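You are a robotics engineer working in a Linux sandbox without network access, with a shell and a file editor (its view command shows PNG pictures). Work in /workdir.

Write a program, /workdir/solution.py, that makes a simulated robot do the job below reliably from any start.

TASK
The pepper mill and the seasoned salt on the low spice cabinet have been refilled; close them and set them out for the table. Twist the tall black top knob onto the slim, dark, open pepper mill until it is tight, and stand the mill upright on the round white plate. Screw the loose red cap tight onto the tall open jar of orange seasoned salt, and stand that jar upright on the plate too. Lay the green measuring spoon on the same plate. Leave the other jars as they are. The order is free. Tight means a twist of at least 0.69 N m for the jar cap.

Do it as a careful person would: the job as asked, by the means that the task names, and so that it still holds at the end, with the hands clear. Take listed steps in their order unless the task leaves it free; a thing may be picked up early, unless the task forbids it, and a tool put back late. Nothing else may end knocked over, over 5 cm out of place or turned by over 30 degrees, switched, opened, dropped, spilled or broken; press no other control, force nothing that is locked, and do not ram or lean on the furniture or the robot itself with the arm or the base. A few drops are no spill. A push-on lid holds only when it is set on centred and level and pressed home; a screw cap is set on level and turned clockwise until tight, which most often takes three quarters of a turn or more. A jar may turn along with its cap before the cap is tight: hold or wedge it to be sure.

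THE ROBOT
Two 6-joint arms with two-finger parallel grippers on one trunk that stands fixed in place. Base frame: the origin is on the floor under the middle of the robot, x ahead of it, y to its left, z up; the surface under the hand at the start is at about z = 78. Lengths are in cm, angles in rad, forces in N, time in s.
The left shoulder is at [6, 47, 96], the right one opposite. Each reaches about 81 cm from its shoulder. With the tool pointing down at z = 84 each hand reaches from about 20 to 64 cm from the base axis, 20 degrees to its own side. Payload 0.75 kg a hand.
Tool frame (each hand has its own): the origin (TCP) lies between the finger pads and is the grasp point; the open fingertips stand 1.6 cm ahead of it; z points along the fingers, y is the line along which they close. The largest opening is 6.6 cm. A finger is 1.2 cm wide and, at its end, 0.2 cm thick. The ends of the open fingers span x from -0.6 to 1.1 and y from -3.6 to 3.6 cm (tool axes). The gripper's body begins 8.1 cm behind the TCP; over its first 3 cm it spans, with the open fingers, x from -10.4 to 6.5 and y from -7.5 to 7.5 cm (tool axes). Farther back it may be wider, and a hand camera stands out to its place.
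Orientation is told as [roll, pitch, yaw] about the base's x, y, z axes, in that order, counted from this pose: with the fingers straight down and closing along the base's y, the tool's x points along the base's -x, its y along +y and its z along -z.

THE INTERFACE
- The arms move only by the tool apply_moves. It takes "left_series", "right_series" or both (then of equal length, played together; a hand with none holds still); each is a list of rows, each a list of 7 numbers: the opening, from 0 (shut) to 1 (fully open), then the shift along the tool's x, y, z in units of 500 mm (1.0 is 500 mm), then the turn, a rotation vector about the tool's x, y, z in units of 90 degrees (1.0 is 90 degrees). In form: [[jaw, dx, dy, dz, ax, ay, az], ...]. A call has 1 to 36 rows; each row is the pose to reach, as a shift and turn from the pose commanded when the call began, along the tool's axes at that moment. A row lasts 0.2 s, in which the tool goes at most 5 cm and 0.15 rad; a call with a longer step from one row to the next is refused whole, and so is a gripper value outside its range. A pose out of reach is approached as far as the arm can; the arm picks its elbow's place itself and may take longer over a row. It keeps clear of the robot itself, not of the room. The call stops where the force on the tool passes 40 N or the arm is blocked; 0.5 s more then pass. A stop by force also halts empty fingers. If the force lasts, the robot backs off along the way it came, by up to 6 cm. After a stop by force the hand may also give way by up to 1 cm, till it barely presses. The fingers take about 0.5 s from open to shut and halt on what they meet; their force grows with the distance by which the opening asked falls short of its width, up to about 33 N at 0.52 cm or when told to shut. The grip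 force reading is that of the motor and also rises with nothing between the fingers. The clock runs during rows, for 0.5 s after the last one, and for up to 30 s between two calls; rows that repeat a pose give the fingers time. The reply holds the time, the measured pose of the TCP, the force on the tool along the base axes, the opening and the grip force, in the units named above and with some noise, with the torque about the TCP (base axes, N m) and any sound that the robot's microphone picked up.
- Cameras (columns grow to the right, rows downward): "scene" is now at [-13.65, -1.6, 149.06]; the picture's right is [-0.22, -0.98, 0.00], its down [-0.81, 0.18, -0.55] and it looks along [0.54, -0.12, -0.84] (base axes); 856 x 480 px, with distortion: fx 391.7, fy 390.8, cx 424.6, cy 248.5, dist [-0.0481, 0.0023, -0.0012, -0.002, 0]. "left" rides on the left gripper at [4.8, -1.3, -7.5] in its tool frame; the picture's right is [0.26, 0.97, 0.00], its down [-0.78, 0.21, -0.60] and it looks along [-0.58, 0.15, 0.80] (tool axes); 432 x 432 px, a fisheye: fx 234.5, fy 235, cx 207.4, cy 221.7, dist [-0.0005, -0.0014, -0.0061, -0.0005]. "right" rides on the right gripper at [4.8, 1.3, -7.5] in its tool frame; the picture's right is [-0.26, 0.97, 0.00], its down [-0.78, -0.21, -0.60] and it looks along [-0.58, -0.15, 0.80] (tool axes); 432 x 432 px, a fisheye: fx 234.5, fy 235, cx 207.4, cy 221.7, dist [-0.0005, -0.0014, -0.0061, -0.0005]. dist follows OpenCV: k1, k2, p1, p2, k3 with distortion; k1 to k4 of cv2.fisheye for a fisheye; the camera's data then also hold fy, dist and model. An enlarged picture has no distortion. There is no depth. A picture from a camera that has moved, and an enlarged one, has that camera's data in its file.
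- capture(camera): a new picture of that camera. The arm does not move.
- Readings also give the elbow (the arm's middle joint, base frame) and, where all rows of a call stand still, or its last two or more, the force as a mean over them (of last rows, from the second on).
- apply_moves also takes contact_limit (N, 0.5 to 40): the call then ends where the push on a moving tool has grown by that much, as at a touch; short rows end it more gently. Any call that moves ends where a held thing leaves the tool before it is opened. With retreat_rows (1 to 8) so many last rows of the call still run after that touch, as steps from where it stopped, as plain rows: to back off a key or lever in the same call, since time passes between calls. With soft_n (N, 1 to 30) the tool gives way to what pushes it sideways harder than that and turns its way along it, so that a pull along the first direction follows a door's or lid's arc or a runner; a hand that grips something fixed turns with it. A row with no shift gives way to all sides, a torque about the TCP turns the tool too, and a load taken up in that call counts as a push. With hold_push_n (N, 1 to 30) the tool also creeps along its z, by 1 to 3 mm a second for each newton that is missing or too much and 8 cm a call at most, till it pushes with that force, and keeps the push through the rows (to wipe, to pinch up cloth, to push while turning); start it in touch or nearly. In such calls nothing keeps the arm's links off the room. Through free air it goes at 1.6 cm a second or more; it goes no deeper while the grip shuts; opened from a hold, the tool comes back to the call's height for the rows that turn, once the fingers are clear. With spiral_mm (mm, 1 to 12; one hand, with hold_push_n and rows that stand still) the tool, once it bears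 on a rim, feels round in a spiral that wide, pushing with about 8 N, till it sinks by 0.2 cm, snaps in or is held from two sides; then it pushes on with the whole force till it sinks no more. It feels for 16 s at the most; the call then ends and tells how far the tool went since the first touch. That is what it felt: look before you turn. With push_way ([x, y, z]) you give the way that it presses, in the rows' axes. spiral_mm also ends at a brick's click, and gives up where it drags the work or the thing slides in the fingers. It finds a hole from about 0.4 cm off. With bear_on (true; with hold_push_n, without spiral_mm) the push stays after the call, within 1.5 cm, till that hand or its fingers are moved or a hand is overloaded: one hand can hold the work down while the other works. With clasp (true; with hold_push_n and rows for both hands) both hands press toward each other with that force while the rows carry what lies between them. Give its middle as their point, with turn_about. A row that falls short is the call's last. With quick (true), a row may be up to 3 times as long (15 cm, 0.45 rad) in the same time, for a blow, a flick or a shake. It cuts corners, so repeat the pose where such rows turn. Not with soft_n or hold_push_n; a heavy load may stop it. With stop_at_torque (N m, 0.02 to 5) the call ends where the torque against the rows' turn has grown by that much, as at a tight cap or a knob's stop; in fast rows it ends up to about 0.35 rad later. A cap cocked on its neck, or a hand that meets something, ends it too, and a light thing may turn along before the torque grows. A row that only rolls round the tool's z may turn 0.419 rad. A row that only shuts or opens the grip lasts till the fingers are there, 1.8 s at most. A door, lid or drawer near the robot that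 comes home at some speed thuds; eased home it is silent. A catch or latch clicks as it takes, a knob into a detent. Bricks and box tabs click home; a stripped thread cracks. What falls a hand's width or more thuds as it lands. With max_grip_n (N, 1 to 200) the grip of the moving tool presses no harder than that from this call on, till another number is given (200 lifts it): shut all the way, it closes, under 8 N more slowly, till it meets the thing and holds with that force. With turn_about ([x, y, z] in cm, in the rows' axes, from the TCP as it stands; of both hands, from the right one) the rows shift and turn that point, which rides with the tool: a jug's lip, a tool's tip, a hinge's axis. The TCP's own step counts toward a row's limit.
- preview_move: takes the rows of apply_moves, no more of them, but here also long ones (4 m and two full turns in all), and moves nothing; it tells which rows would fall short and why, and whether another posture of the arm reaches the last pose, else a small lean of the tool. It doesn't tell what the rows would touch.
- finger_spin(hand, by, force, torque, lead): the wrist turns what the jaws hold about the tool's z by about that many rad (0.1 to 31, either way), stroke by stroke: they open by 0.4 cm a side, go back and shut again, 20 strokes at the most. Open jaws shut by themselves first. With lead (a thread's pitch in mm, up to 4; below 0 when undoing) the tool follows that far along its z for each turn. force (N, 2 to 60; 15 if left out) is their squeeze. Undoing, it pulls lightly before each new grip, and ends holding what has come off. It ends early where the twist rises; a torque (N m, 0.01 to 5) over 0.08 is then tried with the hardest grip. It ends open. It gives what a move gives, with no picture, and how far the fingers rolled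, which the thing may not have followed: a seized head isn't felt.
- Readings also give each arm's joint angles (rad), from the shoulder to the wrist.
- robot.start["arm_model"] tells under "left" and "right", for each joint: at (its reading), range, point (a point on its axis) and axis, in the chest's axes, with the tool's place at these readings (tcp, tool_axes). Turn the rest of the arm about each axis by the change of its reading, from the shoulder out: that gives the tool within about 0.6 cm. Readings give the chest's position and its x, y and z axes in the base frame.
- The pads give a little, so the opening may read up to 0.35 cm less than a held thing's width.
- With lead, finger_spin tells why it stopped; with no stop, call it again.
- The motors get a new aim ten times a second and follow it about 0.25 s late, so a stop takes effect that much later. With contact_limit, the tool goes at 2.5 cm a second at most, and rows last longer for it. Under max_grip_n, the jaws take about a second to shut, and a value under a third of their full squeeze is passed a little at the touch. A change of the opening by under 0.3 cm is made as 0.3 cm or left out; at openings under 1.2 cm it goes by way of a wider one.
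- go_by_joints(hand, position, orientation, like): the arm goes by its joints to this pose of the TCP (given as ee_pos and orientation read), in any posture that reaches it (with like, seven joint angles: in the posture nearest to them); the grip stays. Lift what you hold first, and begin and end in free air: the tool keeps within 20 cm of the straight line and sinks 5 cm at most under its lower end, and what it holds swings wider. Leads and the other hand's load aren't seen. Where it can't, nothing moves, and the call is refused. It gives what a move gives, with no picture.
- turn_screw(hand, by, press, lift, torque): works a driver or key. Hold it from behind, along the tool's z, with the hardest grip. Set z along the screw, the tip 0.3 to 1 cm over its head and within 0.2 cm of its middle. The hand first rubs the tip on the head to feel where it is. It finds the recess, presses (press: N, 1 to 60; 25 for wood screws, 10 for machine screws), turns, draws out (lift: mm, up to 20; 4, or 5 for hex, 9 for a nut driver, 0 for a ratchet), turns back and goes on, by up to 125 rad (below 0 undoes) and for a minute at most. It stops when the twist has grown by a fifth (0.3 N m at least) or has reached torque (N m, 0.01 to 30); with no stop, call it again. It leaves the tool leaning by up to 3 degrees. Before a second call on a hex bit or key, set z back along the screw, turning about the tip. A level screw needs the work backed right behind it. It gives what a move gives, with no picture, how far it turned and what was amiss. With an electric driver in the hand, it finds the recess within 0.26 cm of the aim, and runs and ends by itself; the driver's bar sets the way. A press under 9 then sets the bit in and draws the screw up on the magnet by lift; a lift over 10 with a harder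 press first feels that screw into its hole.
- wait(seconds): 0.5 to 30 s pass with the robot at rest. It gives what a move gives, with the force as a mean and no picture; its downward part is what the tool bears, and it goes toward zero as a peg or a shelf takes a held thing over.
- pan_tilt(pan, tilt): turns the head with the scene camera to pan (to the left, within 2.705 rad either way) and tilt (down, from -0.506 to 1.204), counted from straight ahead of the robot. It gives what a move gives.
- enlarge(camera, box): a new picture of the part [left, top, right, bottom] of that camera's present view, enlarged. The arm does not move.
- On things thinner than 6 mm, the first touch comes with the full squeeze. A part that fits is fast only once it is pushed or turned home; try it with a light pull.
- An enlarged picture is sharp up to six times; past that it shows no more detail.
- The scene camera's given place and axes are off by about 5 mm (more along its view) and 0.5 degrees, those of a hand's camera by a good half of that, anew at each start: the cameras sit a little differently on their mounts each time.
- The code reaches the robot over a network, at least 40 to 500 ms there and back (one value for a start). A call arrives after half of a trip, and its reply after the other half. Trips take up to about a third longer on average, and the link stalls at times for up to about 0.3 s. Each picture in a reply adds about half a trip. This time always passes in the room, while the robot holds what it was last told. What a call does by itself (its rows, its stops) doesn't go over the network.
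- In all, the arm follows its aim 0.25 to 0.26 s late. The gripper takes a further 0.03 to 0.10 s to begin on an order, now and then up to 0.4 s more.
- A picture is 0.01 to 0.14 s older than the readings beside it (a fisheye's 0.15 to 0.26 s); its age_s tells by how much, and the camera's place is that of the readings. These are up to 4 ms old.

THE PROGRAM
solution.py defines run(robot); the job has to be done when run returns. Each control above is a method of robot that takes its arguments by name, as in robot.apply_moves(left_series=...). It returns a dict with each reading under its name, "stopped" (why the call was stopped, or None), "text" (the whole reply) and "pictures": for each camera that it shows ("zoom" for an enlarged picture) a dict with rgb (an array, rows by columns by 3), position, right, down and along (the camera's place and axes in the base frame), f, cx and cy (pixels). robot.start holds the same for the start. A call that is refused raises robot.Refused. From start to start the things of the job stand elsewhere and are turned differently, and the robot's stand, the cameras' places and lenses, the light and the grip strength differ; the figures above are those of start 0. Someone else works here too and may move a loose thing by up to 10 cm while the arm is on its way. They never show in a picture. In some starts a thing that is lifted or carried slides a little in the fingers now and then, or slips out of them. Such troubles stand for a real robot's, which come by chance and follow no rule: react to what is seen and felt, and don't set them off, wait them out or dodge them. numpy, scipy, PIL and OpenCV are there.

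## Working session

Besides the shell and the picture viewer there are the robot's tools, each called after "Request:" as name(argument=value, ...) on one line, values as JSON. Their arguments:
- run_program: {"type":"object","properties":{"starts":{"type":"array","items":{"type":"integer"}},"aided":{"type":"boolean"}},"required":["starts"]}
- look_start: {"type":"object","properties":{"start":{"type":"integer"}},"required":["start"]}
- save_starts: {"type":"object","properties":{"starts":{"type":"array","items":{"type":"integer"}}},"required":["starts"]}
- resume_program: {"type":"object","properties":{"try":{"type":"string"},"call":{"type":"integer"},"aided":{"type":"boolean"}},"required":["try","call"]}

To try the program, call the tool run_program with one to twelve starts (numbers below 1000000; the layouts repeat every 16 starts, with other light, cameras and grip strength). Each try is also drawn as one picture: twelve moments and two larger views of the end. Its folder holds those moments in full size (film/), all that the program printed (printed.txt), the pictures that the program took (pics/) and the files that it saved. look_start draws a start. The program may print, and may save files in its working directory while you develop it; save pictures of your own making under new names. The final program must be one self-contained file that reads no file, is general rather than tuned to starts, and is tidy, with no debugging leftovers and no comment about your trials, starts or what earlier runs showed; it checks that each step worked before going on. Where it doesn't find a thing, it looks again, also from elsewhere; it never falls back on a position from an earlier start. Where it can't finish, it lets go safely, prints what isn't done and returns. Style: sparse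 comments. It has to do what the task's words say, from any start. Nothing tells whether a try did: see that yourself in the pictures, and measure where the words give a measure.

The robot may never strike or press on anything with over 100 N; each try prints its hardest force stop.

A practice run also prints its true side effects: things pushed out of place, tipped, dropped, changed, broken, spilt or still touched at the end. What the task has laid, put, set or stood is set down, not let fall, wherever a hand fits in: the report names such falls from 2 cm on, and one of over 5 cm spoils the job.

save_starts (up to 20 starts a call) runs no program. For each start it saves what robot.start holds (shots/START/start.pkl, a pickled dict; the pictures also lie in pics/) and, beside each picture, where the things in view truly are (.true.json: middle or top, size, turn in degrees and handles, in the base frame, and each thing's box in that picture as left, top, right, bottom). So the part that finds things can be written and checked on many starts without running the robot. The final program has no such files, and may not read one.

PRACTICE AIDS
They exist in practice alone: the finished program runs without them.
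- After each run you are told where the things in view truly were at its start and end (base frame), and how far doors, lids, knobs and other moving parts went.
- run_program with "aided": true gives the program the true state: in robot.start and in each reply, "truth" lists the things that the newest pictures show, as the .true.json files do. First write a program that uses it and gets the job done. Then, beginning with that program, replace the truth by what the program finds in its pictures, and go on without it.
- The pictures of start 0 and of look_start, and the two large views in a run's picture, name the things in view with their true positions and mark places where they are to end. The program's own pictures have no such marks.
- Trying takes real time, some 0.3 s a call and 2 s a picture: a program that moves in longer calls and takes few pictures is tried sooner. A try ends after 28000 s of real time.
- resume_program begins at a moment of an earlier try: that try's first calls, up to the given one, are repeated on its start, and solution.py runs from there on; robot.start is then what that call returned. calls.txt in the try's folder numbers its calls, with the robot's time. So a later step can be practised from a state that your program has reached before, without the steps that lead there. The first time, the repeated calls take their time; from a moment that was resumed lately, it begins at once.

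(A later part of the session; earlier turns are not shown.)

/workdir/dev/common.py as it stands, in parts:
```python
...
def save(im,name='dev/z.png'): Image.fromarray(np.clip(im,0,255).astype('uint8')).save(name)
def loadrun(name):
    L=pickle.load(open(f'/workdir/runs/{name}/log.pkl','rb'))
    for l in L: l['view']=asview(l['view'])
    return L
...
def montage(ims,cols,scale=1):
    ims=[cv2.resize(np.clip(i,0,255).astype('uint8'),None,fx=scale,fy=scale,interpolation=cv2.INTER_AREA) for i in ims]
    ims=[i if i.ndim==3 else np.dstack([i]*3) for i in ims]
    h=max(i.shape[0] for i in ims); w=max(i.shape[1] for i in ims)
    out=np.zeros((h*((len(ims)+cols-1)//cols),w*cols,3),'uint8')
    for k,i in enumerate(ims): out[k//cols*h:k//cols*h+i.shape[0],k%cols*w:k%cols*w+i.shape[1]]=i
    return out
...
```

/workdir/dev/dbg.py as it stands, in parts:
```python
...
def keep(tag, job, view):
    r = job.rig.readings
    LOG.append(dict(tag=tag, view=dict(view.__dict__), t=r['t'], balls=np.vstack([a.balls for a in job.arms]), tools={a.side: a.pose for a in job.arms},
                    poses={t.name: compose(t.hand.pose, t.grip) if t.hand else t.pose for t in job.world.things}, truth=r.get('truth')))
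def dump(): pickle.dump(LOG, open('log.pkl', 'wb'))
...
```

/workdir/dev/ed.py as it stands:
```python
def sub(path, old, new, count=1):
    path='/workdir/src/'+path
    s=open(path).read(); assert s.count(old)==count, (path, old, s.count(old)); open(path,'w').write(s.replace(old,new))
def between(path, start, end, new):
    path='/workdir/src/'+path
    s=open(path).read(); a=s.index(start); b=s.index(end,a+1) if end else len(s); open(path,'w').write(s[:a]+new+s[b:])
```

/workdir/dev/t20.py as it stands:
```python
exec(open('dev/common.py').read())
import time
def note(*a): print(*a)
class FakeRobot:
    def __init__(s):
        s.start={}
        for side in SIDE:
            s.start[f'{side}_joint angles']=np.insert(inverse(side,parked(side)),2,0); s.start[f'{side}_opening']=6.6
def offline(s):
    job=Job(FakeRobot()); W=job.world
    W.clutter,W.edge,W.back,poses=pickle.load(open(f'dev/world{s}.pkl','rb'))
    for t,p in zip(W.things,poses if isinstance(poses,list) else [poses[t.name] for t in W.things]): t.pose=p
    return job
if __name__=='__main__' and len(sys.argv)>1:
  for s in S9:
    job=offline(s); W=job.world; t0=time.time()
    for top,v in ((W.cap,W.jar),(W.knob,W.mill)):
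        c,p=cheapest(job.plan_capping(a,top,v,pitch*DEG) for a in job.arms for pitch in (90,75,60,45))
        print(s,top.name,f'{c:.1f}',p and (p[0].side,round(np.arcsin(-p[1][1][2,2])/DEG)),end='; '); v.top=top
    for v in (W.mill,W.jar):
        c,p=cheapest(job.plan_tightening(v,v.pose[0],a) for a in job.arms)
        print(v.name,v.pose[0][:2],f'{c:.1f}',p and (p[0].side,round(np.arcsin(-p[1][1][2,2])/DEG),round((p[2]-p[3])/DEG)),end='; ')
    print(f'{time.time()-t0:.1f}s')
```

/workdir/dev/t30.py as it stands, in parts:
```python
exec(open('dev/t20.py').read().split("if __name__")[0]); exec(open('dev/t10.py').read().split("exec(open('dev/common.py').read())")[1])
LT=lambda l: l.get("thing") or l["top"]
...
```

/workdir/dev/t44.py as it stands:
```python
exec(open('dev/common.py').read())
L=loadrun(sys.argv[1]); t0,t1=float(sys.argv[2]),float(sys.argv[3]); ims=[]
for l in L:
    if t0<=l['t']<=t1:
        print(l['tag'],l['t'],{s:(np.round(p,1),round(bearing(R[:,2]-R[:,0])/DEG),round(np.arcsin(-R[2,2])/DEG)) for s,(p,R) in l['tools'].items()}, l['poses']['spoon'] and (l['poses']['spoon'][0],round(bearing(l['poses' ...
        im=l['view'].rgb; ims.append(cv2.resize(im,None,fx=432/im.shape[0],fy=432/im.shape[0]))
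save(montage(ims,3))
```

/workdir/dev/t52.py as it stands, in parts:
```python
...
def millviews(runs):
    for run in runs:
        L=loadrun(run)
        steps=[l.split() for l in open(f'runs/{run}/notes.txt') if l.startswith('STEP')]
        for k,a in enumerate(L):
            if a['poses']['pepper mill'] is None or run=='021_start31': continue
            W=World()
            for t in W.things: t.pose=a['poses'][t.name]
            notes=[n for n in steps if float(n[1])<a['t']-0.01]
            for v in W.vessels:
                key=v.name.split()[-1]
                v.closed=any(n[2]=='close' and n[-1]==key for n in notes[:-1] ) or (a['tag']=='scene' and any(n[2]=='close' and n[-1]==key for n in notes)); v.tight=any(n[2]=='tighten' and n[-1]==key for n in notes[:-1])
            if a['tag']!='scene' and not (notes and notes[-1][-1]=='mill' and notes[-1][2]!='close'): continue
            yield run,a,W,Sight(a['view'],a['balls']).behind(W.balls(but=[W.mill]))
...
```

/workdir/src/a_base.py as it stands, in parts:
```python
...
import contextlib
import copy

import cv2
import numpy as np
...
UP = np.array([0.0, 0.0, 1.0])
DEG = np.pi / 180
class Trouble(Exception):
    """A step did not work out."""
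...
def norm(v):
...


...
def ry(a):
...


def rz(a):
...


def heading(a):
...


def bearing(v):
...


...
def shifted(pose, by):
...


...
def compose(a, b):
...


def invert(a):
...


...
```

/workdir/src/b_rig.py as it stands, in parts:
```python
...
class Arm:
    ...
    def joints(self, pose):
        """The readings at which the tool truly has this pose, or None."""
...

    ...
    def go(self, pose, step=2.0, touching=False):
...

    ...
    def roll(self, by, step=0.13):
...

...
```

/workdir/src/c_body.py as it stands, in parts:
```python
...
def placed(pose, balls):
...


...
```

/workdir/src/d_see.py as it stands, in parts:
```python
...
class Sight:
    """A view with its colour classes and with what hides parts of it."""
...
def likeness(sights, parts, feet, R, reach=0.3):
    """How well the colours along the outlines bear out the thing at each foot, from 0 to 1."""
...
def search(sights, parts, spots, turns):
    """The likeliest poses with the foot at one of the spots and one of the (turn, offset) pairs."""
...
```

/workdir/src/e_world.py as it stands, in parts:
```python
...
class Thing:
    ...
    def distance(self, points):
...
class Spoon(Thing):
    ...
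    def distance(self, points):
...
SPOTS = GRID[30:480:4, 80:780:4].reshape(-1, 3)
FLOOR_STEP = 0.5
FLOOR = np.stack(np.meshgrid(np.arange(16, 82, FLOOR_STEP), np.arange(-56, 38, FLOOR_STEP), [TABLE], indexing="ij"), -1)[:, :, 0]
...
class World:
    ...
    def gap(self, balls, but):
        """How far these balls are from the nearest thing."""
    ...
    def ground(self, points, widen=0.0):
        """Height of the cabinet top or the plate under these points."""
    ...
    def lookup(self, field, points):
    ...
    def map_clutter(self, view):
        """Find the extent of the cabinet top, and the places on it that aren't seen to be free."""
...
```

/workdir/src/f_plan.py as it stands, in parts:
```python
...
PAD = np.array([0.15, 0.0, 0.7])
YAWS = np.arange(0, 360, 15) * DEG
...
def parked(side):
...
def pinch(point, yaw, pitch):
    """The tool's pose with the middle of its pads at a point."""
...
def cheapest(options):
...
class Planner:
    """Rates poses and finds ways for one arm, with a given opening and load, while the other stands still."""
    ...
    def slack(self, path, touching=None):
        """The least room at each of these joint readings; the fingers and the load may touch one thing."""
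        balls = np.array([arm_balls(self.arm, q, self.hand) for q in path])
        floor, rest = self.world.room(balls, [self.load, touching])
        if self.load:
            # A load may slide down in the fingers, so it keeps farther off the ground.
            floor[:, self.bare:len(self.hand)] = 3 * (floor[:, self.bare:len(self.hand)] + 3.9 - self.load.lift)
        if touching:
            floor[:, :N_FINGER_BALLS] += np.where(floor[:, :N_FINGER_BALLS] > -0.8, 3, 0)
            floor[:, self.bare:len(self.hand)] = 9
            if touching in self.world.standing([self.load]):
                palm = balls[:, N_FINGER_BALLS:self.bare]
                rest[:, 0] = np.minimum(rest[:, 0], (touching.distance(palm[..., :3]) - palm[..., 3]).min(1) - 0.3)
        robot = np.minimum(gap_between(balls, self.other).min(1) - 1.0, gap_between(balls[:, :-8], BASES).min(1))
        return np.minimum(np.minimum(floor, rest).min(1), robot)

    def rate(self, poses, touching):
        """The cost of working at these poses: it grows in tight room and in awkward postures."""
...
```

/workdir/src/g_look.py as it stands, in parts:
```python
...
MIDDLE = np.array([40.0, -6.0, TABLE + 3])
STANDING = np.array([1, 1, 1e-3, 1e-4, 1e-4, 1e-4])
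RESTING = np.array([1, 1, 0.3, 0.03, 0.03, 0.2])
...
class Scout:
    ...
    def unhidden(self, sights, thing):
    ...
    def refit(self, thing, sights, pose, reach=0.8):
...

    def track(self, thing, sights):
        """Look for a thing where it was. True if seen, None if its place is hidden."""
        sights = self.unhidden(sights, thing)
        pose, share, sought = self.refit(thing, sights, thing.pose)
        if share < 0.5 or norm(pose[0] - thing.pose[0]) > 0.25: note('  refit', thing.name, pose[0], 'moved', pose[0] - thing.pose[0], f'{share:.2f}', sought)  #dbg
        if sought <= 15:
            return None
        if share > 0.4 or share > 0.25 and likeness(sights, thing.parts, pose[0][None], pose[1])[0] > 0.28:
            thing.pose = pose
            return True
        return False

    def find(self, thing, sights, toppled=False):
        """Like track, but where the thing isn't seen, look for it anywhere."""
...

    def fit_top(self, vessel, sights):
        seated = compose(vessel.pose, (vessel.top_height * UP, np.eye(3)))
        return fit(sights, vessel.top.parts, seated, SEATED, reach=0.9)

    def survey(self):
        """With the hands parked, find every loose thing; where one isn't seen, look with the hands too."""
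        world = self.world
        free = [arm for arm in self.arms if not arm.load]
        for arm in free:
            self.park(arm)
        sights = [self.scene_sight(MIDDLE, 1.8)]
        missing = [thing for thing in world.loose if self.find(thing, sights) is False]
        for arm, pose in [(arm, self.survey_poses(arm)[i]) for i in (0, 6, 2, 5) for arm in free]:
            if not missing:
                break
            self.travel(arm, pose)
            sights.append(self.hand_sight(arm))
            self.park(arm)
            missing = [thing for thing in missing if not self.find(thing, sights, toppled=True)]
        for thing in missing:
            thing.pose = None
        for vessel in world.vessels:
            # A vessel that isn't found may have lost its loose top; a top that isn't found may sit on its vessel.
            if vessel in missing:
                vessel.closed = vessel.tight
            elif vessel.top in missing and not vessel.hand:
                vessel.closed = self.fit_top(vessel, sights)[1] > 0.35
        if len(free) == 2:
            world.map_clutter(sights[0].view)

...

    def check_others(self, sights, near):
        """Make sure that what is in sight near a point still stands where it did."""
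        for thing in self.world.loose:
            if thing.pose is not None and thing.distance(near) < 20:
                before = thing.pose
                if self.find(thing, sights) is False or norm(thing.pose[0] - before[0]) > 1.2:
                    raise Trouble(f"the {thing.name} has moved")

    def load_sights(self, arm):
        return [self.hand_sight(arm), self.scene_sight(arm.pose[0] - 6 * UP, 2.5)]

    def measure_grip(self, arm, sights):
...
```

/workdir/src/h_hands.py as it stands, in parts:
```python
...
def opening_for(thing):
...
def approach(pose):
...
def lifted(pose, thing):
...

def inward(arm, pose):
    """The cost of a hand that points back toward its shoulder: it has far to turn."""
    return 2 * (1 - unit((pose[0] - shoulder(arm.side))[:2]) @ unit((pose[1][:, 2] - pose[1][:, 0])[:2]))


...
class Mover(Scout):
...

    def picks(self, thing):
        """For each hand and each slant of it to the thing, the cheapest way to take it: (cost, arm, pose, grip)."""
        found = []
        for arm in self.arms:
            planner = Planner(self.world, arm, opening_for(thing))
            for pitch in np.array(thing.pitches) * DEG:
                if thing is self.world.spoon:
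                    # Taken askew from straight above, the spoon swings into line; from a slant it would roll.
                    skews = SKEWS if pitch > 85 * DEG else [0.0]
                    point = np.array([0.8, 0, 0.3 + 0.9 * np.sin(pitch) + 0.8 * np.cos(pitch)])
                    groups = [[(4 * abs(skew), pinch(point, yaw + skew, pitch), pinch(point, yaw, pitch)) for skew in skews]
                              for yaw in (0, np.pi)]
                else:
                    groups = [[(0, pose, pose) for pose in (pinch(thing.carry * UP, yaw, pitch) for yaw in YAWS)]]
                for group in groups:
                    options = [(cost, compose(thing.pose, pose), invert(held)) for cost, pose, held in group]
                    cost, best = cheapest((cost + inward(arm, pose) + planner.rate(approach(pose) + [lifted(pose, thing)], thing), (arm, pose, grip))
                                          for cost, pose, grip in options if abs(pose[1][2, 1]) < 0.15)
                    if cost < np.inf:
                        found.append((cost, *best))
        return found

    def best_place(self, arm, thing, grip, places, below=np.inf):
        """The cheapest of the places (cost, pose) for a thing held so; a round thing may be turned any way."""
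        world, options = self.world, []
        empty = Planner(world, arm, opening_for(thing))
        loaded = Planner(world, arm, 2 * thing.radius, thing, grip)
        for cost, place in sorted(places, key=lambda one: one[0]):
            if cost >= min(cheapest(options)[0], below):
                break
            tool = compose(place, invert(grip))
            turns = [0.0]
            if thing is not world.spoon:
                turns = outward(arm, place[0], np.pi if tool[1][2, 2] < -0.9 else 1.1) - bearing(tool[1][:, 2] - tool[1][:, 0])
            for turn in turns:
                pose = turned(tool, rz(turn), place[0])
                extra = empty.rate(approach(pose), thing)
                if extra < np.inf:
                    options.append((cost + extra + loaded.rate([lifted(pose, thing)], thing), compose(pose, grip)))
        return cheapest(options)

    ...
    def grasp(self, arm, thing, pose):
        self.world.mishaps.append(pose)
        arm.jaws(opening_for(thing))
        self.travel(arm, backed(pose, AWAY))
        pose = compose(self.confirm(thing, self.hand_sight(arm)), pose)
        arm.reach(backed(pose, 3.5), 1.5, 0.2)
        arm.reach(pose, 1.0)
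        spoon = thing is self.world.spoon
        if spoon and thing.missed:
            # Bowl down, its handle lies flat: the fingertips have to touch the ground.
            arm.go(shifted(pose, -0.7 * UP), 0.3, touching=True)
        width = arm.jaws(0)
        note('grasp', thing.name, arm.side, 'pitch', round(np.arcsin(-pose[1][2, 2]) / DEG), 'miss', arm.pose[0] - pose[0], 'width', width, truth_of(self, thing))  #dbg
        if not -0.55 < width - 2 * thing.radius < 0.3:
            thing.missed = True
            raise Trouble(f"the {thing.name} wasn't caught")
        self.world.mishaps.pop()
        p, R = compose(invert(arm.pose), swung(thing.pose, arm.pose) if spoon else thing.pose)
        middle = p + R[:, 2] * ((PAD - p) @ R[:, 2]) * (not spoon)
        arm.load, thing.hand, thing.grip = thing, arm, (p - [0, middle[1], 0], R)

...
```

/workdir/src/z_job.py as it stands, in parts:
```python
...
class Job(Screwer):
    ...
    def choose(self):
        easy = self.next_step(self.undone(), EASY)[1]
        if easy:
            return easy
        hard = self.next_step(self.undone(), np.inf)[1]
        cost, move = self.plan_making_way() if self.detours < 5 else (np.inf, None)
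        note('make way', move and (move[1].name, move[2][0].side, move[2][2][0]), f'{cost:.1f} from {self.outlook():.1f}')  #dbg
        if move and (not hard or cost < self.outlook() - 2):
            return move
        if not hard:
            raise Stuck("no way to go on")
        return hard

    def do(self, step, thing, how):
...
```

View /workdir/dev/z.png

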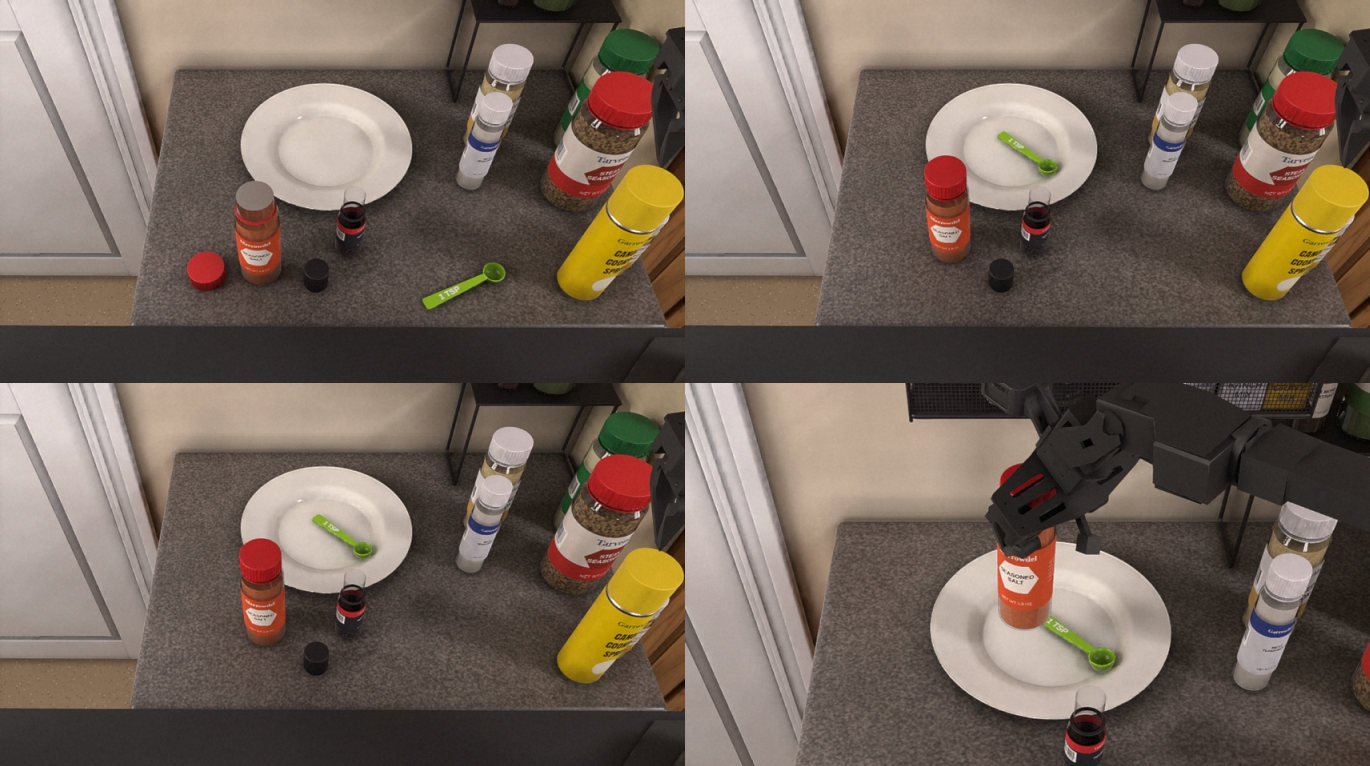

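```bash
cd /workdir; grep -v "^    \|^stroke" runs/023_start500002/notes.txt | cut -c1-170 | grep "spoon\|make way\|STEP"; echo; grep -v "^    \|^stroke" runs/023_start500006/notes.txt | cut -c1-170 | grep "spoon\|make way\|STEP"; python3 dev/t44.py 023_start500002 125 185 | cut -c1-250
```

```text
  search spoon [ 35.17 -16.92  78.  ] [-0.  0.  1.] 0.67 0.81 48 True
STEP 124.9 lay spoon
  refit spoon [ 35.55 -16.85  78.  ] moved [0.38 0.07 0.  ] 0.79 48
grasp spoon right pitch 52 miss [0.13 0.01 0.06] width 1.09 
TROUBLE 146.4 the spoon slipped out of the right hand
  search spoon [ 35.27 -17.76  78.  ] [-0.  0.  1.] 0.67 0.77 48 True
STEP 153.0 lay spoon
grasp spoon right pitch 52 miss [ 0.06 -0.22 -0.13] width 1.05 
TROUBLE 178.9 the spoon slipped out of the right hand
  search spoon [ 35.11 -19.53  78.  ] [-0.  0.  1.] 0.64 0.81 48 True
make way ('salt jar', 'left', array([41., 25., 78.])) 66.0 from 98.0
STEP 185.5 move salt jar
STEP 267.3 close salt jar
STEP 325.1 close pepper mill
STEP 388.3 tighten pepper mill
make way ('salt jar', 'left', array([29., 22., 78.])) 47.7 from 56.0
STEP 504.4 move salt jar
STEP 563.9 tighten salt jar
make way ('pepper mill', 'right', array([32., -2., 78.])) 42.2 from 42.0
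STEP 713.6 stand pepper mill
make way ('salt jar', 'left', array([32.,  1., 78.])) 28.8 from 28.0
STEP 791.4 stand salt jar
make way None inf from 14.0
make way None inf from 14.0
make way None inf from 14.0

  search spoon [ 38.31 -19.54  78.  ] [-0.  0.  1.] 0.51 0.75 48 True
make way ('salt jar', 'left', array([35., 22., 78.])) 50.5 from 98.0
STEP 115.2 move salt jar
STEP 186.0 close salt jar
STEP 239.1 close pepper mill
STEP 319.8 tighten pepper mill
STEP 416.8 tighten salt jar
make way ('pepper mill', 'left', array([32., -2., 78.])) 42.2 from 42.0
STEP 511.8 stand pepper mill
make way ('salt jar', 'left', array([32.,  1., 78.])) 28.3 from 28.0
STEP 583.0 stand salt jar
make way None inf from 14.0
make way None inf from 14.0
make way None inf from 14.0
make way None inf from 14.0
right 135.4 {'left': (array([ 19.8,  33.8, 112.7]), 2, 89), 'right': (array([ 30. , -16. ,  85.3]), -14, 52)} (array([ 35.17, -16.92,  78.  ]), 166)
scene 153.0 {'left': (array([ 19.8,  33.8, 112.7]), 2, 89), 'right': (array([ 20.2, -34.1, 113.2]), 1, 89)} None
right 164.3 {'left': (array([ 19.8,  33.8, 112.7]), 2, 89), 'right': (array([ 29.9, -16.4,  86.2]), -9, 52)} (array([ 35.27, -17.76,  78.  ]), 171)
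```

View /workdir/dev/z.png

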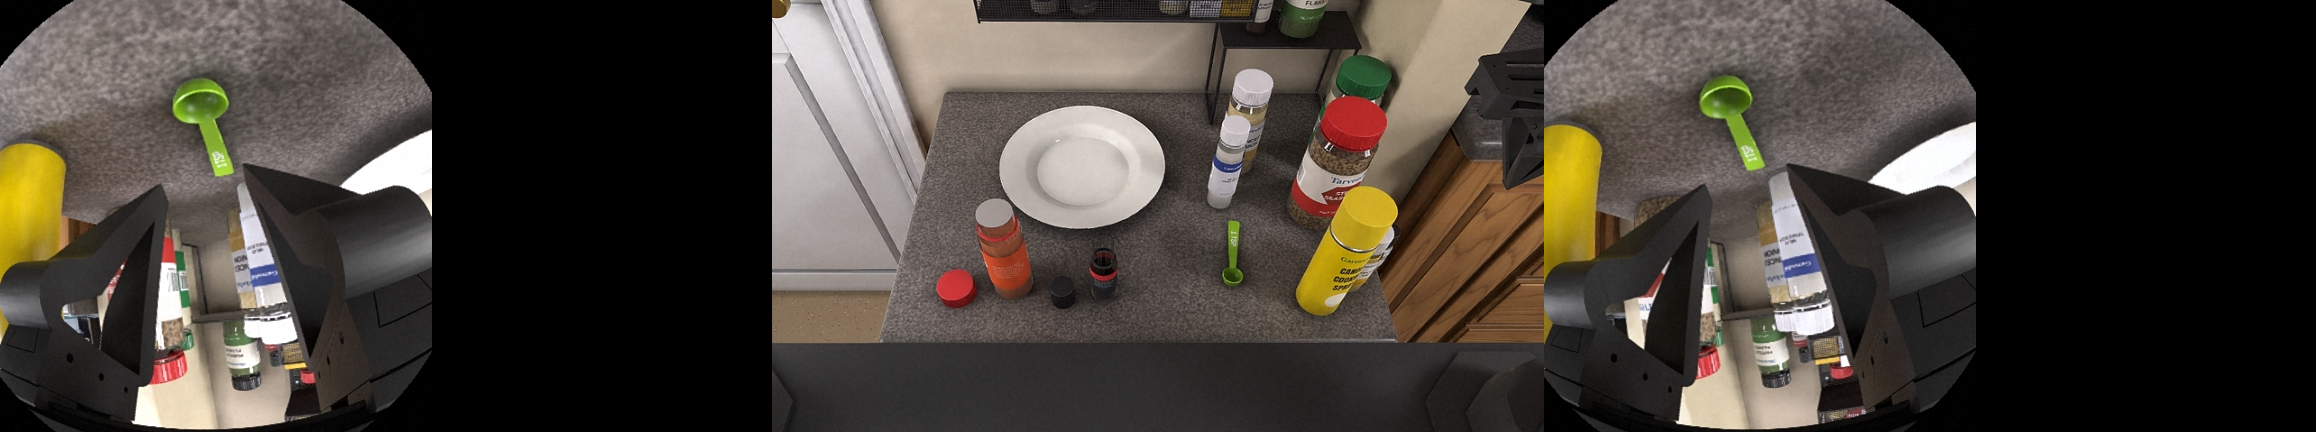

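```bash
cd /workdir; cat > dev/t66.py <<'E'
exec(open('dev/t20.py').read().split("if __name__")[0])
def note(*a): pass
def world_at(run,t=1e9):
    L=[l for l in loadrun(run) if l['tag']=='scene' and l['t']<=t and all(norm(p-parked(s)[0])<3 for s,(p,R) in l['tools'].items())]
    l=L[-1]; job=Job(FakeRobot()); W=job.world
    for th in W.things: th.pose=l['poses'][th.name]
    steps=[x.split() for x in open(f'runs/{run}/notes.txt') if x.startswith('STEP') and float(x.split()[1])<l['t']-1]
    for v in W.vessels:
        key=v.name.split()[-1]
        v.closed=any(n[2]=='close' and n[-1]==key for n in steps); v.tight=any(n[2]=='tighten' and n[-1]==key for n in steps)
    if 'errors' in l:
        for a in job.arms: a.errors=l['errors'][a.side]
    S=Sight(l['view'],l['balls'])
    for th in W.loose: job.find(th,[S])
    W.map_clutter(l['view'])
    return job,l
def floorplan(job):
    W=job.world; im=np.zeros(W.edge.shape+(3,),'uint8'); im[W.edge>0]=90; im[W.clutter==0]=(200,60,60)
    im=cv2.resize(im,None,fx=4,fy=4,interpolation=cv2.INTER_NEAREST)
    px=lambda p: tuple((((p[:2]-FLOOR[0,0,:2])/FLOOR_STEP+0.5)*4).astype(int)[::-1].tolist())
    for t in W.loose:
        if t.pose is not None:
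            for b in ([[*t.pose[0],13.5]] if t is W.plate else placed(t.pose,t.balls)): cv2.circle(im,px(np.array(b[:3])),int(b[3]*8),(255,255,255),1)
    return np.ascontiguousarray(im[::-1,::-1]),px
if sys.argv[0].endswith('t66.py'):
  ims=[]
  for run in sys.argv[1:]:
    job,l=world_at(run); W=job.world; sp=W.spoon
    print(run,sp.pose[0],bearing(sp.pose[1][:,0])/DEG)
    ims+=[floorplan(job)[0],cv2.resize(l['view'].rgb,None,fx=0.85,fy=0.85)]
    for arm in job.arms:
        P=Planner(W,arm,opening_for(sp))
        for pitch in (90,75,62,52,42):
            for yaw in (0,np.pi):
                row=[]
                for x in (-4,-1.5,0.8,2.2):
                    pt=np.array([x,0,0.3+0.9*np.sin(pitch*DEG)+0.8*np.cos(pitch*DEG)])
                    pose=compose(sp.pose,pinch(pt,yaw,pitch*DEG)); path=[arm.joints(p) for p in approach(pose)+[lifted(pose,sp)]]
                    row.append(''.join('x' if q is None else '.' for q in path) if any(q is None for q in path) else str(np.round(P.slack(np.array(path),sp),1)))
                if any(r[0]=='[' or r[0]=='.' for r in row): print(arm.side,pitch,round(yaw/DEG),*row)
  save(montage(ims,2))
E
python3 dev/t66.py 023_start500002 023_start500006
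```

```text
023_start500002 [ 35.11 -19.52  78.  ] -178.4391340068967
right 90 0 [-0.5 -0.5 -0.5 -0.5] [1.1 1.1 1.1 1.1] [-0.2 -0.2 -0.2 -0.2] [-1.1 -1.1 -1.1 -1.1]
right 90 180 [-2.5 -2.5 -2.5 -2.5] [-2.5 -2.5 -2.5 -2.5] [-2.4 -2.4 -2.4 -2.4] [-1.4 -1.4 -1.4 -1.4]
right 75 0 [-3.9 -3.9 -2.7 -3.1] [-1.8 -1.8 -1.8 -1.1] [ 0.1 -0.3 -0.3  1. ] [0.3 0.9 0.9 0.3]
right 75 180 [-2.5 -2.5 -2.1 -2.5] [-1.6 -0.9 -1.3 -1.6] [-1.6 -1.9 -2.2 -1.6] [-2.2 -2.2 -2.2 -2.2]
right 62 0 [-4.5 -4.5 -4.5 -4.5] [-4.5 -4.5 -4.5 -3.9] [-3.6 -4.3 -4.3 -2.4] [-2.3 -3.6 -3.6 -1.6]
right 62 180 [-1.  -0.8 -1.7 -1. ] [-1.4 -2.2 -2.2 -1.4] [-2.2 -2.2 -2.2 -2.2] [-2.2 -2.2 -2.2 -2.2]
right 52 0 [-4.5 -4.5 -4.5 -4.5] [-4.5 -4.5 -4.5 -4.5] [-4.5 -4.5 -4.5 -4.5] [-4.3 -4.5 -4.5 -4.2]
right 52 180 [-0.6 -1.7 -2.2 -0.6] [-2.  -2.2 -2.2 -2. ] [-2.2 -2.2 -1.7 -2.2] [-2.2 -2.2 -0.5 -2.2]
right 42 0 ..x. [-4.5 -4.5 -4.5 -4.5] [-4.5 -4.5 -4.5 -4.5] [-4.5 -4.5 -4.5 -4.5]
right 42 180 .x.. .x.. x... x...
023_start500006 [ 38.3  -19.52  78.  ] -99.08780828360801
right 90 0 [-0.4 -0.4 -0.4 -0.4] [-2.2 -2.2 -2.2 -2.2] [-2.2 -2.2 -2.2 -2.2] [-2.2 -2.2 -2.2 -2.2]
right 90 180 [-0.1 -0.1 -0.1 -0.1] [-2.2 -2.2 -2.2 -2.2] [-2.2 -2.2 -2.2 -2.2] [-2.2 -2.2 -2.2 -2.2]
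right 75 0 [1.2 1.3 1.2 1.2] [-0.4  0.5  1.2 -0.4] [-2.2 -1.8 -0.9 -2.2] [-2.2 -2.2 -2.2 -2.2]
right 75 180 [-2.2 -2.2 -2.2 -2.2] [-2.2 -2.2 -2.2 -2.2] [-2.2 -2.2 -1.8 -2.2] [-2.2 -1.5 -0.7 -2.2]
right 62 0 [1.4 2.1 3.1 1.4] [0.9 1.2 1.7 0.9] [-0.6  0.5  1.3 -0.6] [-2.  -0.4  0.6 -2. ]
right 62 180 [-2.2 -2.2 -2.2 -2.2] [-2.2 -2.1 -0.8 -2.2] [-1.6 -0.3 -0.2 -1.6] [-1.7 -1.4 -1.3 -0.5]
right 52 0 ..x. [1.3 2.5 2.4 1.3] [-0.   1.2  2.4 -0. ] [-0.6  0.4  1.7 -0.6]
right 52 180 [-2.2 -2.2 -0.8 -2.2] [-2.3 -2.4 -2.7 -2.2] [-2.9 -3.2 -3.9 -1.4] [-4.1 -4.2 -4.  -2.5]
right 42 0 xxx. ..x. ..x. [-0.2  1.   1.8 -0.2]
right 42 180 .x.. .x.. xx.. x...
```

View /workdir/dev/z.png

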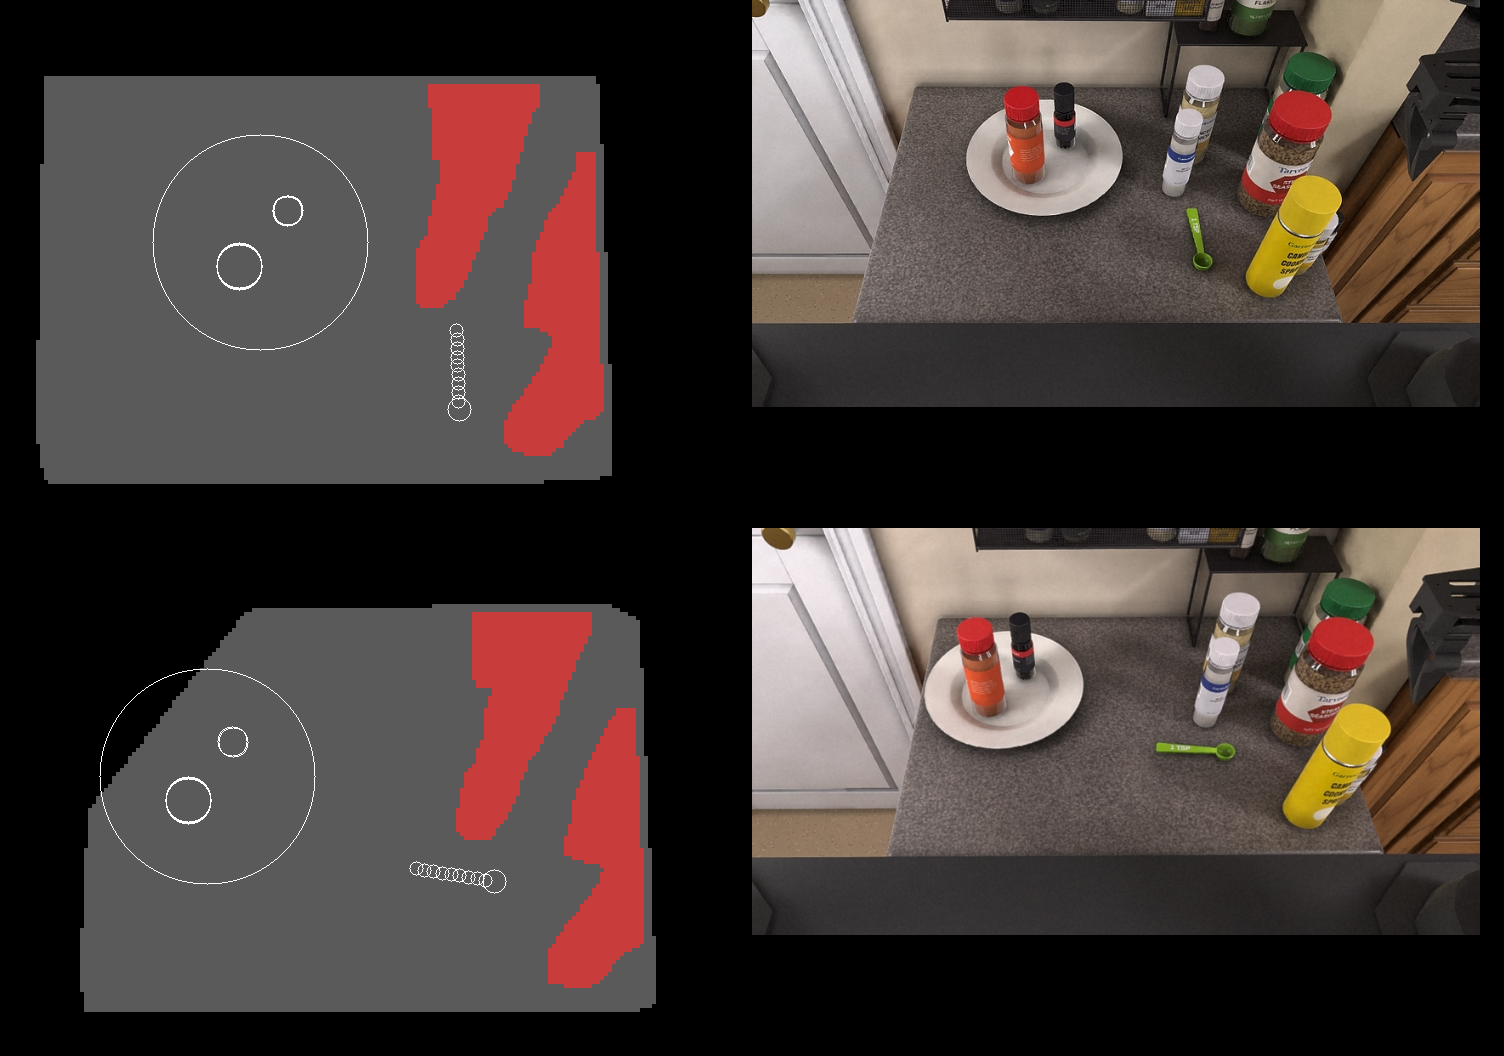

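```bash
cd /workdir; cat > /tmp/edit3.py <<'E'
exec(open('dev/ed.py').read())
between('h_hands.py', '    def picks(self', '    def best_place(', '''    def picks(self, thing):
        """For each hand and each way of holding the thing, the cheapest pose to take it: (cost, arm, pose, grip)."""
        found = []
        for arm in self.arms:
            planner = Planner(self.world, arm, opening_for(thing))
            for group in handle_holds(thing) if thing is self.world.spoon else round_holds(thing):
                options = []
                for cost, pose, held in group:
                    pose = compose(thing.pose, pose)
                    if abs(pose[1][2, 1]) < 0.15:
                        cost += inward(arm, pose) + planner.rate(approach(pose) + [lifted(pose, thing)], thing)
                        options.append((cost, arm, pose, invert(held)))
                if cheapest(options)[0] < np.inf:
                    found.append(cheapest(options))
        return found

''')
sub('h_hands.py', '''def inward(arm, pose):''', '''def round_holds(thing):
    """Groups of (cost, pose of the tool before it shuts, pose after), in the thing's axes; a group holds it alike."""
    return [[(0, pose, pose) for pose in (pinch(thing.carry * UP, yaw, pitch * DEG) for yaw in YAWS)] for pitch in thing.pitches]


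def handle_holds(spoon):
    """Like round_holds. Taken askew from straight above, the spoon swings into line; from a slant it would roll."""
    groups = []
    for pitch, yaw, (cost, x) in itertools.product(np.array(spoon.pitches) * DEG, (0, np.pi), HANDLE_POINTS):
        point = np.array([x, 0, 0.3 + 0.9 * np.sin(pitch) + 0.8 * np.cos(pitch)])
        groups.append([(cost + 4 * abs(skew), pinch(point, yaw + skew, pitch), pinch(point, yaw, pitch))
                       for skew in (SKEWS if pitch > 85 * DEG else [0.0])])
    return groups


def inward(arm, pose):''')
sub('h_hands.py', '''SKEWS = ''', '''HANDLE_POINTS = ((0.0, 0.8), (0.4, -1.3), (1.0, 2.2), (1.2, -3.4))
SKEWS = ''')
sub('h_hands.py', '''        if spoon and thing.missed:
            # Bowl down, its handle lies flat: the fingertips have to touch the ground.
            arm.go(shifted(pose, -0.7 * UP), 0.3, touching=True)
''', '''        if spoon:
            # The handle slopes to the ground at its end; with the bowl down, all of it lies flat.
            along = (pose[0] + pose[1] @ PAD - thing.pose[0]) @ thing.pose[1][:, 0]
            if thing.missed or along < 0:
                arm.go(shifted(pose, (-0.7 if thing.missed else 0.16 * along) * UP), 0.3, touching=True)
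''')
sub('h_hands.py', 'if not -0.55 < width - 2 * thing.radius < 0.3:', 'if not -0.55 < width - 2 * thing.radius < (0.65 if spoon else 0.3):')
sub('f_plan.py', 'N_FINGER_BALLS] > -0.8', 'N_FINGER_BALLS] > -1.0')
sub('a_base.py', 'import copy\n', 'import copy\nimport itertools\n')
# finding
between('g_look.py', '    def track(self', '    def fit_top(', '''    def match(self, thing, sights, pose, reach):
        """Fit a thing near a pose; gives the pose and its merit, which is None if the place is hidden."""
        pose, share, sought = self.refit(thing, sights, pose, reach)
        score = likeness(sights, thing.parts, pose[0][None], pose[1])[0]
        if share < 0.5: note('  match', thing.name, pose[0], pose[1][:, 2], f'{score:.2f} {share:.2f}', sought)  #dbg
        if sought <= 15:
            return pose, None
        return pose, (score + share) * (share > 0.4 or share > 0.25 and score > 0.26)

    def track(self, thing, sights):
        """Look for a thing where it was; gives the merit of what is seen, or None if its place is hidden."""
        pose, merit = self.match(thing, self.unhidden(sights, thing), thing.pose, 0.8)
        if merit:
            thing.pose = pose
        return merit

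    def find(self, thing, sights, toppled=False):
        """Like track, but unless the thing is clearly seen, look for a better match anywhere."""
        seen = 0.0 if thing.pose is None else self.track(thing, sights)
        if seen and seen > CLEAR:
            return seen
        world, sights = self.world, self.unhidden(sights, thing)
        spots = SPOTS[::7] if thing is world.plate else np.c_[SPOTS[:, :2], world.ground(SPOTS)]
        if world.edge.any():
            spots = spots[world.lookup(world.edge, spots)[0] > 0]
        if thing is world.spoon:
            stances = [(LIKELY, [(rz(a), 0) for a in np.arange(0, 360, 6) * DEG])]
        else:
            lying = [(rz(a) @ ry(np.pi / 2), thing.radius * UP - thing.height / 2 * heading(a))
                     for a in np.arange(0, 360, 10) * DEG]
            stances = [(LIKELY, [(np.eye(3), 0)])] + [(0.95, lying)] * (toppled and thing is not world.plate)
        rival = CLEAR if seen is None else seen + 0.2
        for enough, turns in stances:
            for _, pose in search(sights, thing.parts, spots, turns)[:2]:
                pose, merit = self.match(thing, sights, pose, 1.0)
                free = thing is world.plate or world.gap(placed(pose, thing.balls), [thing]) > -1.2
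                note('  search', thing.name, pose[0], pose[1][:, 2], merit and round(merit, 2), free, 'tracked', seen and round(seen, 2))  #dbg
                if free and merit and merit > max(enough, rival):
                    thing.pose = pose
                    return merit
        return seen

''')
sub('g_look.py', '''STANDING = np''', '''LIKELY, CLEAR = 0.68, 1.15
STANDING = np''')
sub('g_look.py', 'if self.find(thing, sights) is False]', 'if self.find(thing, sights) == 0]')
between('g_look.py', '    def check_others(', '    def load_sights(', '''    def check_others(self, sights, near):
        """Make sure that what is in sight near a point still stands where it did."""
        for thing in self.world.loose:
            before = thing.pose
            if before is not None and thing.distance(near) < 20:
                gone = self.track(thing, sights) == 0 and not self.find(thing, sights)
                moved, thing.pose = norm(thing.pose[0] - before[0]) > 1.2, before
                if gone or moved:
                    raise Trouble(f"the {thing.name} has moved")

''')
sub('z_job.py', '''        if not hard:
            raise Stuck''', '''        if not hard:
            for thing in self.world.loose:
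                thing.pose = None
            raise Stuck''')
E
python3 /tmp/edit3.py; sed -i "s/poses={t.name/errors={a.side: a.errors for a in job.arms}, poses={t.name/" dev/dbg.py; grep -n "SLID" -B3 runs/023_*/notes.txt | cut -c1-170
```

```text
runs/023_start500000/notes.txt-86-STEP 784.4 stand salt jar
runs/023_start500000/notes.txt-87-grasp salt jar left pitch 15 miss [ 0.12 -0.02 -0.06] width 5.48 
runs/023_start500000/notes.txt-88-  grip salt jar [14.48  0.01  4.27] change [3.93 0.03 0.88] turn [-0.  0.  0.] 0.63 115
runs/023_start500000/notes.txt:89:  SLID salt jar 4.0 
--
runs/023_start500002/notes.txt-22-grasp salt jar left pitch 15 miss [-0.    0.05  0.17] width 5.41 
runs/023_start500002/notes.txt-23-  grip salt jar [11.45  0.08  3.79] change [0.7  0.1  0.26] turn [ 0. -0. -0.] 0.51 155
runs/023_start500002/notes.txt-24-  grip salt jar [11.53  0.08  3.85] change [0.77 0.09 0.31] turn [ 0.  0. -0.] 0.61 153
runs/023_start500002/notes.txt:25:  SLID salt jar 0.8 
--
runs/023_start500031/notes.txt-54-  grip salt jar [ 8.17 -0.02  9.17] change [ 0.34 -0.02  0.67] turn [-0.  0.  0.] 0.63 92
runs/023_start500031/notes.txt-55-  grip salt jar [8.25 0.01 9.17] change [0.42 0.01 0.67] turn [-0.  0.  0.] 0.63 90
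runs/023_start500031/notes.txt-56-  grip salt jar [8.21 0.08 9.27] change [0.37 0.08 0.77] turn [-0.  0.  0.] 0.61 103
runs/023_start500031/notes.txt:57:  SLID salt jar 0.8 
```

```bash
cd /workdir; cat > dev/t67.py <<'E'
import os,sys; args=sys.argv[1:]
exec(open('dev/t66.py').read().split("if sys.argv[0]")[0])
rows={}
for r in [r for a in args for r in sorted(glob.glob(f'runs/{a}_*'))]:
    run=os.path.basename(r)
    ts=[float(x.split()[1]) for x in open(r+'/notes.txt') if x.startswith('STEP')]
    for t in (ts[0],ts[3]):
        try: job,l=world_at(run,t+0.5)
        except Exception as e: print(run,e); continue
        W=job.world; S0=[Sight(l['view'],l['balls'])]
        for th in W.loose:
            if th.pose is None: print(run,t,th.name,'not found'); continue
            S=job.unhidden(S0,th)
            pose,share,n=job.refit(th,S,th.pose); sc=likeness(S,th.parts,pose[0][None],pose[1])[0]
            spots=SPOTS[::7] if th is W.plate else np.c_[SPOTS[:,:2],W.ground(SPOTS)]
            spots=spots[(norm((spots-th.pose[0])[:,:2])>8)&(W.lookup(W.edge,spots)[0]>0)]
            turns=[(rz(a),0) for a in np.arange(0,360,12)*DEG] if th is W.spoon else [(np.eye(3),0)]
            false=(0,0,0,np.zeros(3))
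            for _,p in search(S,th.parts,spots,turns)[:1]:
                p,sh,m=job.refit(th,S,p,1.0); s2=likeness(S,th.parts,p[0][None],p[1])[0]
                if m>15 and (th is W.plate or W.gap(placed(p,th.balls),[th])>-1.2) and norm(p[0]-th.pose[0])>5: false=(s2,sh,m,p[0])
            rows.setdefault(th.name+str(getattr(th,'closed','')),[]).append((sc,share,n,*false,run,t))
for k,v in rows.items():
    print(k,len(v))
    print('  weakest true:',[f'{x[0]:.2f}+{x[1]:.2f}/{x[2]} {x[7][9:]}' for x in sorted(v,key=lambda x:x[0]+x[1])[:5]])
    print('  best false:',[f'{x[3]:.2f}+{x[4]:.2f}/{x[5]} {np.round(x[6][:2])}' for x in sorted(v,key=lambda x:-x[3]-x[4])[:4]])
E
(timeout 560 python3 dev/t67.py 021 020 > /tmp/a.txt 2>&1 & timeout 560 python3 dev/t67.py 023 > /tmp/b.txt 2>&1; wait; cat /tmp/a.txt /tmp/b.txt | cut -c1-260)
```

```text
021_start25 124.3 salt jar not found
021_start31 148.6 pepper mill not found
plate 48
  weakest true: ['0.71+0.85/50 6', '0.72+0.88/51 22', '0.76+0.85/54 31', '0.73+0.88/51 22', '0.74+0.87/50 6']
  best false: ['0.10+0.10/55 [ 49. -26.]', '0.06+0.14/53 [39. 27.]', '0.06+0.13/56 [40. 28.]', '0.08+0.11/50 [41. 22.]']
salt jarFalse 25
  weakest true: ['0.32+0.46/52 25', '0.49+0.53/52 3', '0.47+0.56/52 23', '0.51+0.56/52 6', '0.48+0.63/52 1']
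  best false: ['0.22+0.28/52 [ 40. -38.]', '0.20+0.30/52 [ 41. -37.]', '0.21+0.26/52 [ 41. -37.]', '0.15+0.26/52 [ 40. -36.]']
pepper millFalse 26
  weakest true: ['0.01+0.00/36 31', '0.52+0.66/36 8', '0.55+0.68/36 24', '0.54+0.71/36 1', '0.55+0.71/36 21']
  best false: ['0.30+0.27/36 [34.  5.]', '0.21+0.24/36 [24. 11.]', '0.21+0.24/36 [24. 11.]', '0.21+0.24/36 [24. 15.]']
red cap 26
  weakest true: ['0.74+0.77/30 1', '0.74+0.77/30 1', '0.75+0.77/30 24', '0.75+0.77/30 26', '0.73+0.80/30 8']
  best false: ['0.19+0.29/30 [ 50. -38.]', '0.21+0.26/30 [ 50. -39.]', '0.16+0.29/30 [ 50. -39.]', '0.19+0.26/30 [ 45. -33.]']
knob 27
  weakest true: ['0.56+0.76/36 2', '0.64+0.76/36 22', '0.65+0.78/36 6', '0.66+0.78/36 1', '0.65+0.80/36 31']
  best false: ['0.36+0.46/36 [ 65. -27.]', '0.33+0.46/36 [ 64. -28.]', '0.33+0.44/36 [ 65. -28.]', '0.30+0.44/36 [ 45. -36.]']
spoon 48
  weakest true: ['0.37+0.79/48 23', '0.37+0.79/48 23', '0.56+0.72/48 26', '0.49+0.79/48 21', '0.50+0.79/48 21']
  best false: ['0.06+0.21/48 [ 57. -40.]', '0.05+0.13/48 [ 58. -40.]', '0.05+0.11/48 [ 56. -40.]', '0.04+0.09/48 [ 58. -40.]']
salt jarTrue 22
  weakest true: ['0.57+0.60/50 3', '0.66+0.69/50 2', '0.68+0.76/50 14', '0.70+0.75/50 31', '0.68+0.78/50 30']
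  best false: ['0.22+0.29/50 [ 40. -38.]', '0.19+0.27/50 [ 41. -37.]', '0.19+0.27/50 [ 46. -36.]', '0.21+0.25/50 [ 41. -37.]']
pepper millTrue 21
  weakest true: ['0.69+0.71/50 3', '0.69+0.75/50 30', '0.65+0.80/50 21', '0.70+0.76/50 8', '0.70+0.76/50 14']
  best false: ['0.16+0.24/50 [49. 26.]', '0.13+0.25/50 [49. 26.]', '0.18+0.20/50 [48. 21.]', '0.16+0.22/50 [48. 20.]']
023_start500009 122.0 salt jar not found
023_start500015 135.6 pepper mill not found
023_start500031 140.9 pepper mill not found
plate 24
  weakest true: ['0.66+0.84/51 500006', '0.70+0.86/51 500006', '0.77+0.84/52 500009', '0.75+0.86/54 500031', '0.74+0.88/47 500000']
  best false: ['0.13+0.19/48 [41. 28.]', '0.10+0.13/49 [56. 13.]', '0.09+0.13/55 [40. 22.]', '0.07+0.12/54 [ 55. -26.]']
salt jarFalse 13
  weakest true: ['0.32+0.47/52 500009', '0.49+0.51/52 500003', '0.49+0.54/52 500007', '0.51+0.58/52 500006', '0.56+0.63/52 500000']
  best false: ['0.27+0.30/52 [49. 23.]', '0.18+0.30/52 [ 40. -30.]', '0.19+0.25/52 [ 41. -36.]', '0.18+0.23/52 [ 40. -37.]']
pepper millFalse 14
  weakest true: ['0.19+0.32/14 500031', '0.33+0.45/17 500015', '0.48+0.56/36 500000', '0.52+0.68/36 500001', '0.55+0.71/36 500001']
  best false: ['0.31+0.24/36 [34.  5.]', '0.22+0.22/36 [24. 16.]', '0.21+0.22/36 [24. 11.]', '0.21+0.22/36 [29. 15.]']
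red cap 14
  weakest true: ['0.74+0.74/30 500002', '0.74+0.74/30 500002', '0.73+0.77/30 500031', '0.74+0.77/30 500006', '0.74+0.77/30 500015']
  best false: ['0.20+0.29/30 [ 50. -38.]', '0.22+0.26/30 [ 50. -39.]', '0.19+0.26/30 [ 45. -33.]', '0.19+0.26/30 [ 50. -38.]']
knob 16
  weakest true: ['0.53+0.78/36 500002', '0.63+0.80/36 500006', '0.65+0.80/36 500031', '0.65+0.80/36 500015', '0.68+0.78/36 500009']
  best false: ['0.31+0.51/36 [ 65. -28.]', '0.34+0.37/36 [ 64. -18.]', '0.31+0.39/36 [ 62. -28.]', '0.29+0.41/36 [ 54. -14.]']
spoon 24
  weakest true: ['0.51+0.77/48 500006', '0.52+0.77/48 500006', '0.60+0.76/44 500000', '0.56+0.79/48 500007', '0.56+0.79/48 500007']
  best false: ['0.00+0.00/0 [0. 0.]', '0.00+0.00/0 [0. 0.]', '0.00+0.00/0 [0. 0.]', '0.00+0.00/0 [0. 0.]']
salt jarTrue 10
  weakest true: ['0.58+0.60/50 500003', '0.70+0.73/50 500015', '0.69+0.75/50 500031', '0.71+0.76/50 500000', '0.73+0.78/50 500007']
  best false: ['0.20+0.27/50 [ 42. -38.]', '0.20+0.20/50 [ 42. -37.]', '0.18+0.22/50 [ 47. -36.]', '0.15+0.25/50 [ 46. -36.]']
pepper millTrue 8
  weakest true: ['0.69+0.75/50 500003', '0.72+0.80/50 500011', '0.73+0.80/50 500006', '0.73+0.80/50 500007', '0.70+0.84/50 500000']
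  best false: ['0.13+0.18/50 [49. 26.]', '0.15+0.15/50 [ 40. -38.]', '0.15+0.15/50 [ 41. -32.]', '0.14+0.15/50 [ 39. -35.]']
```

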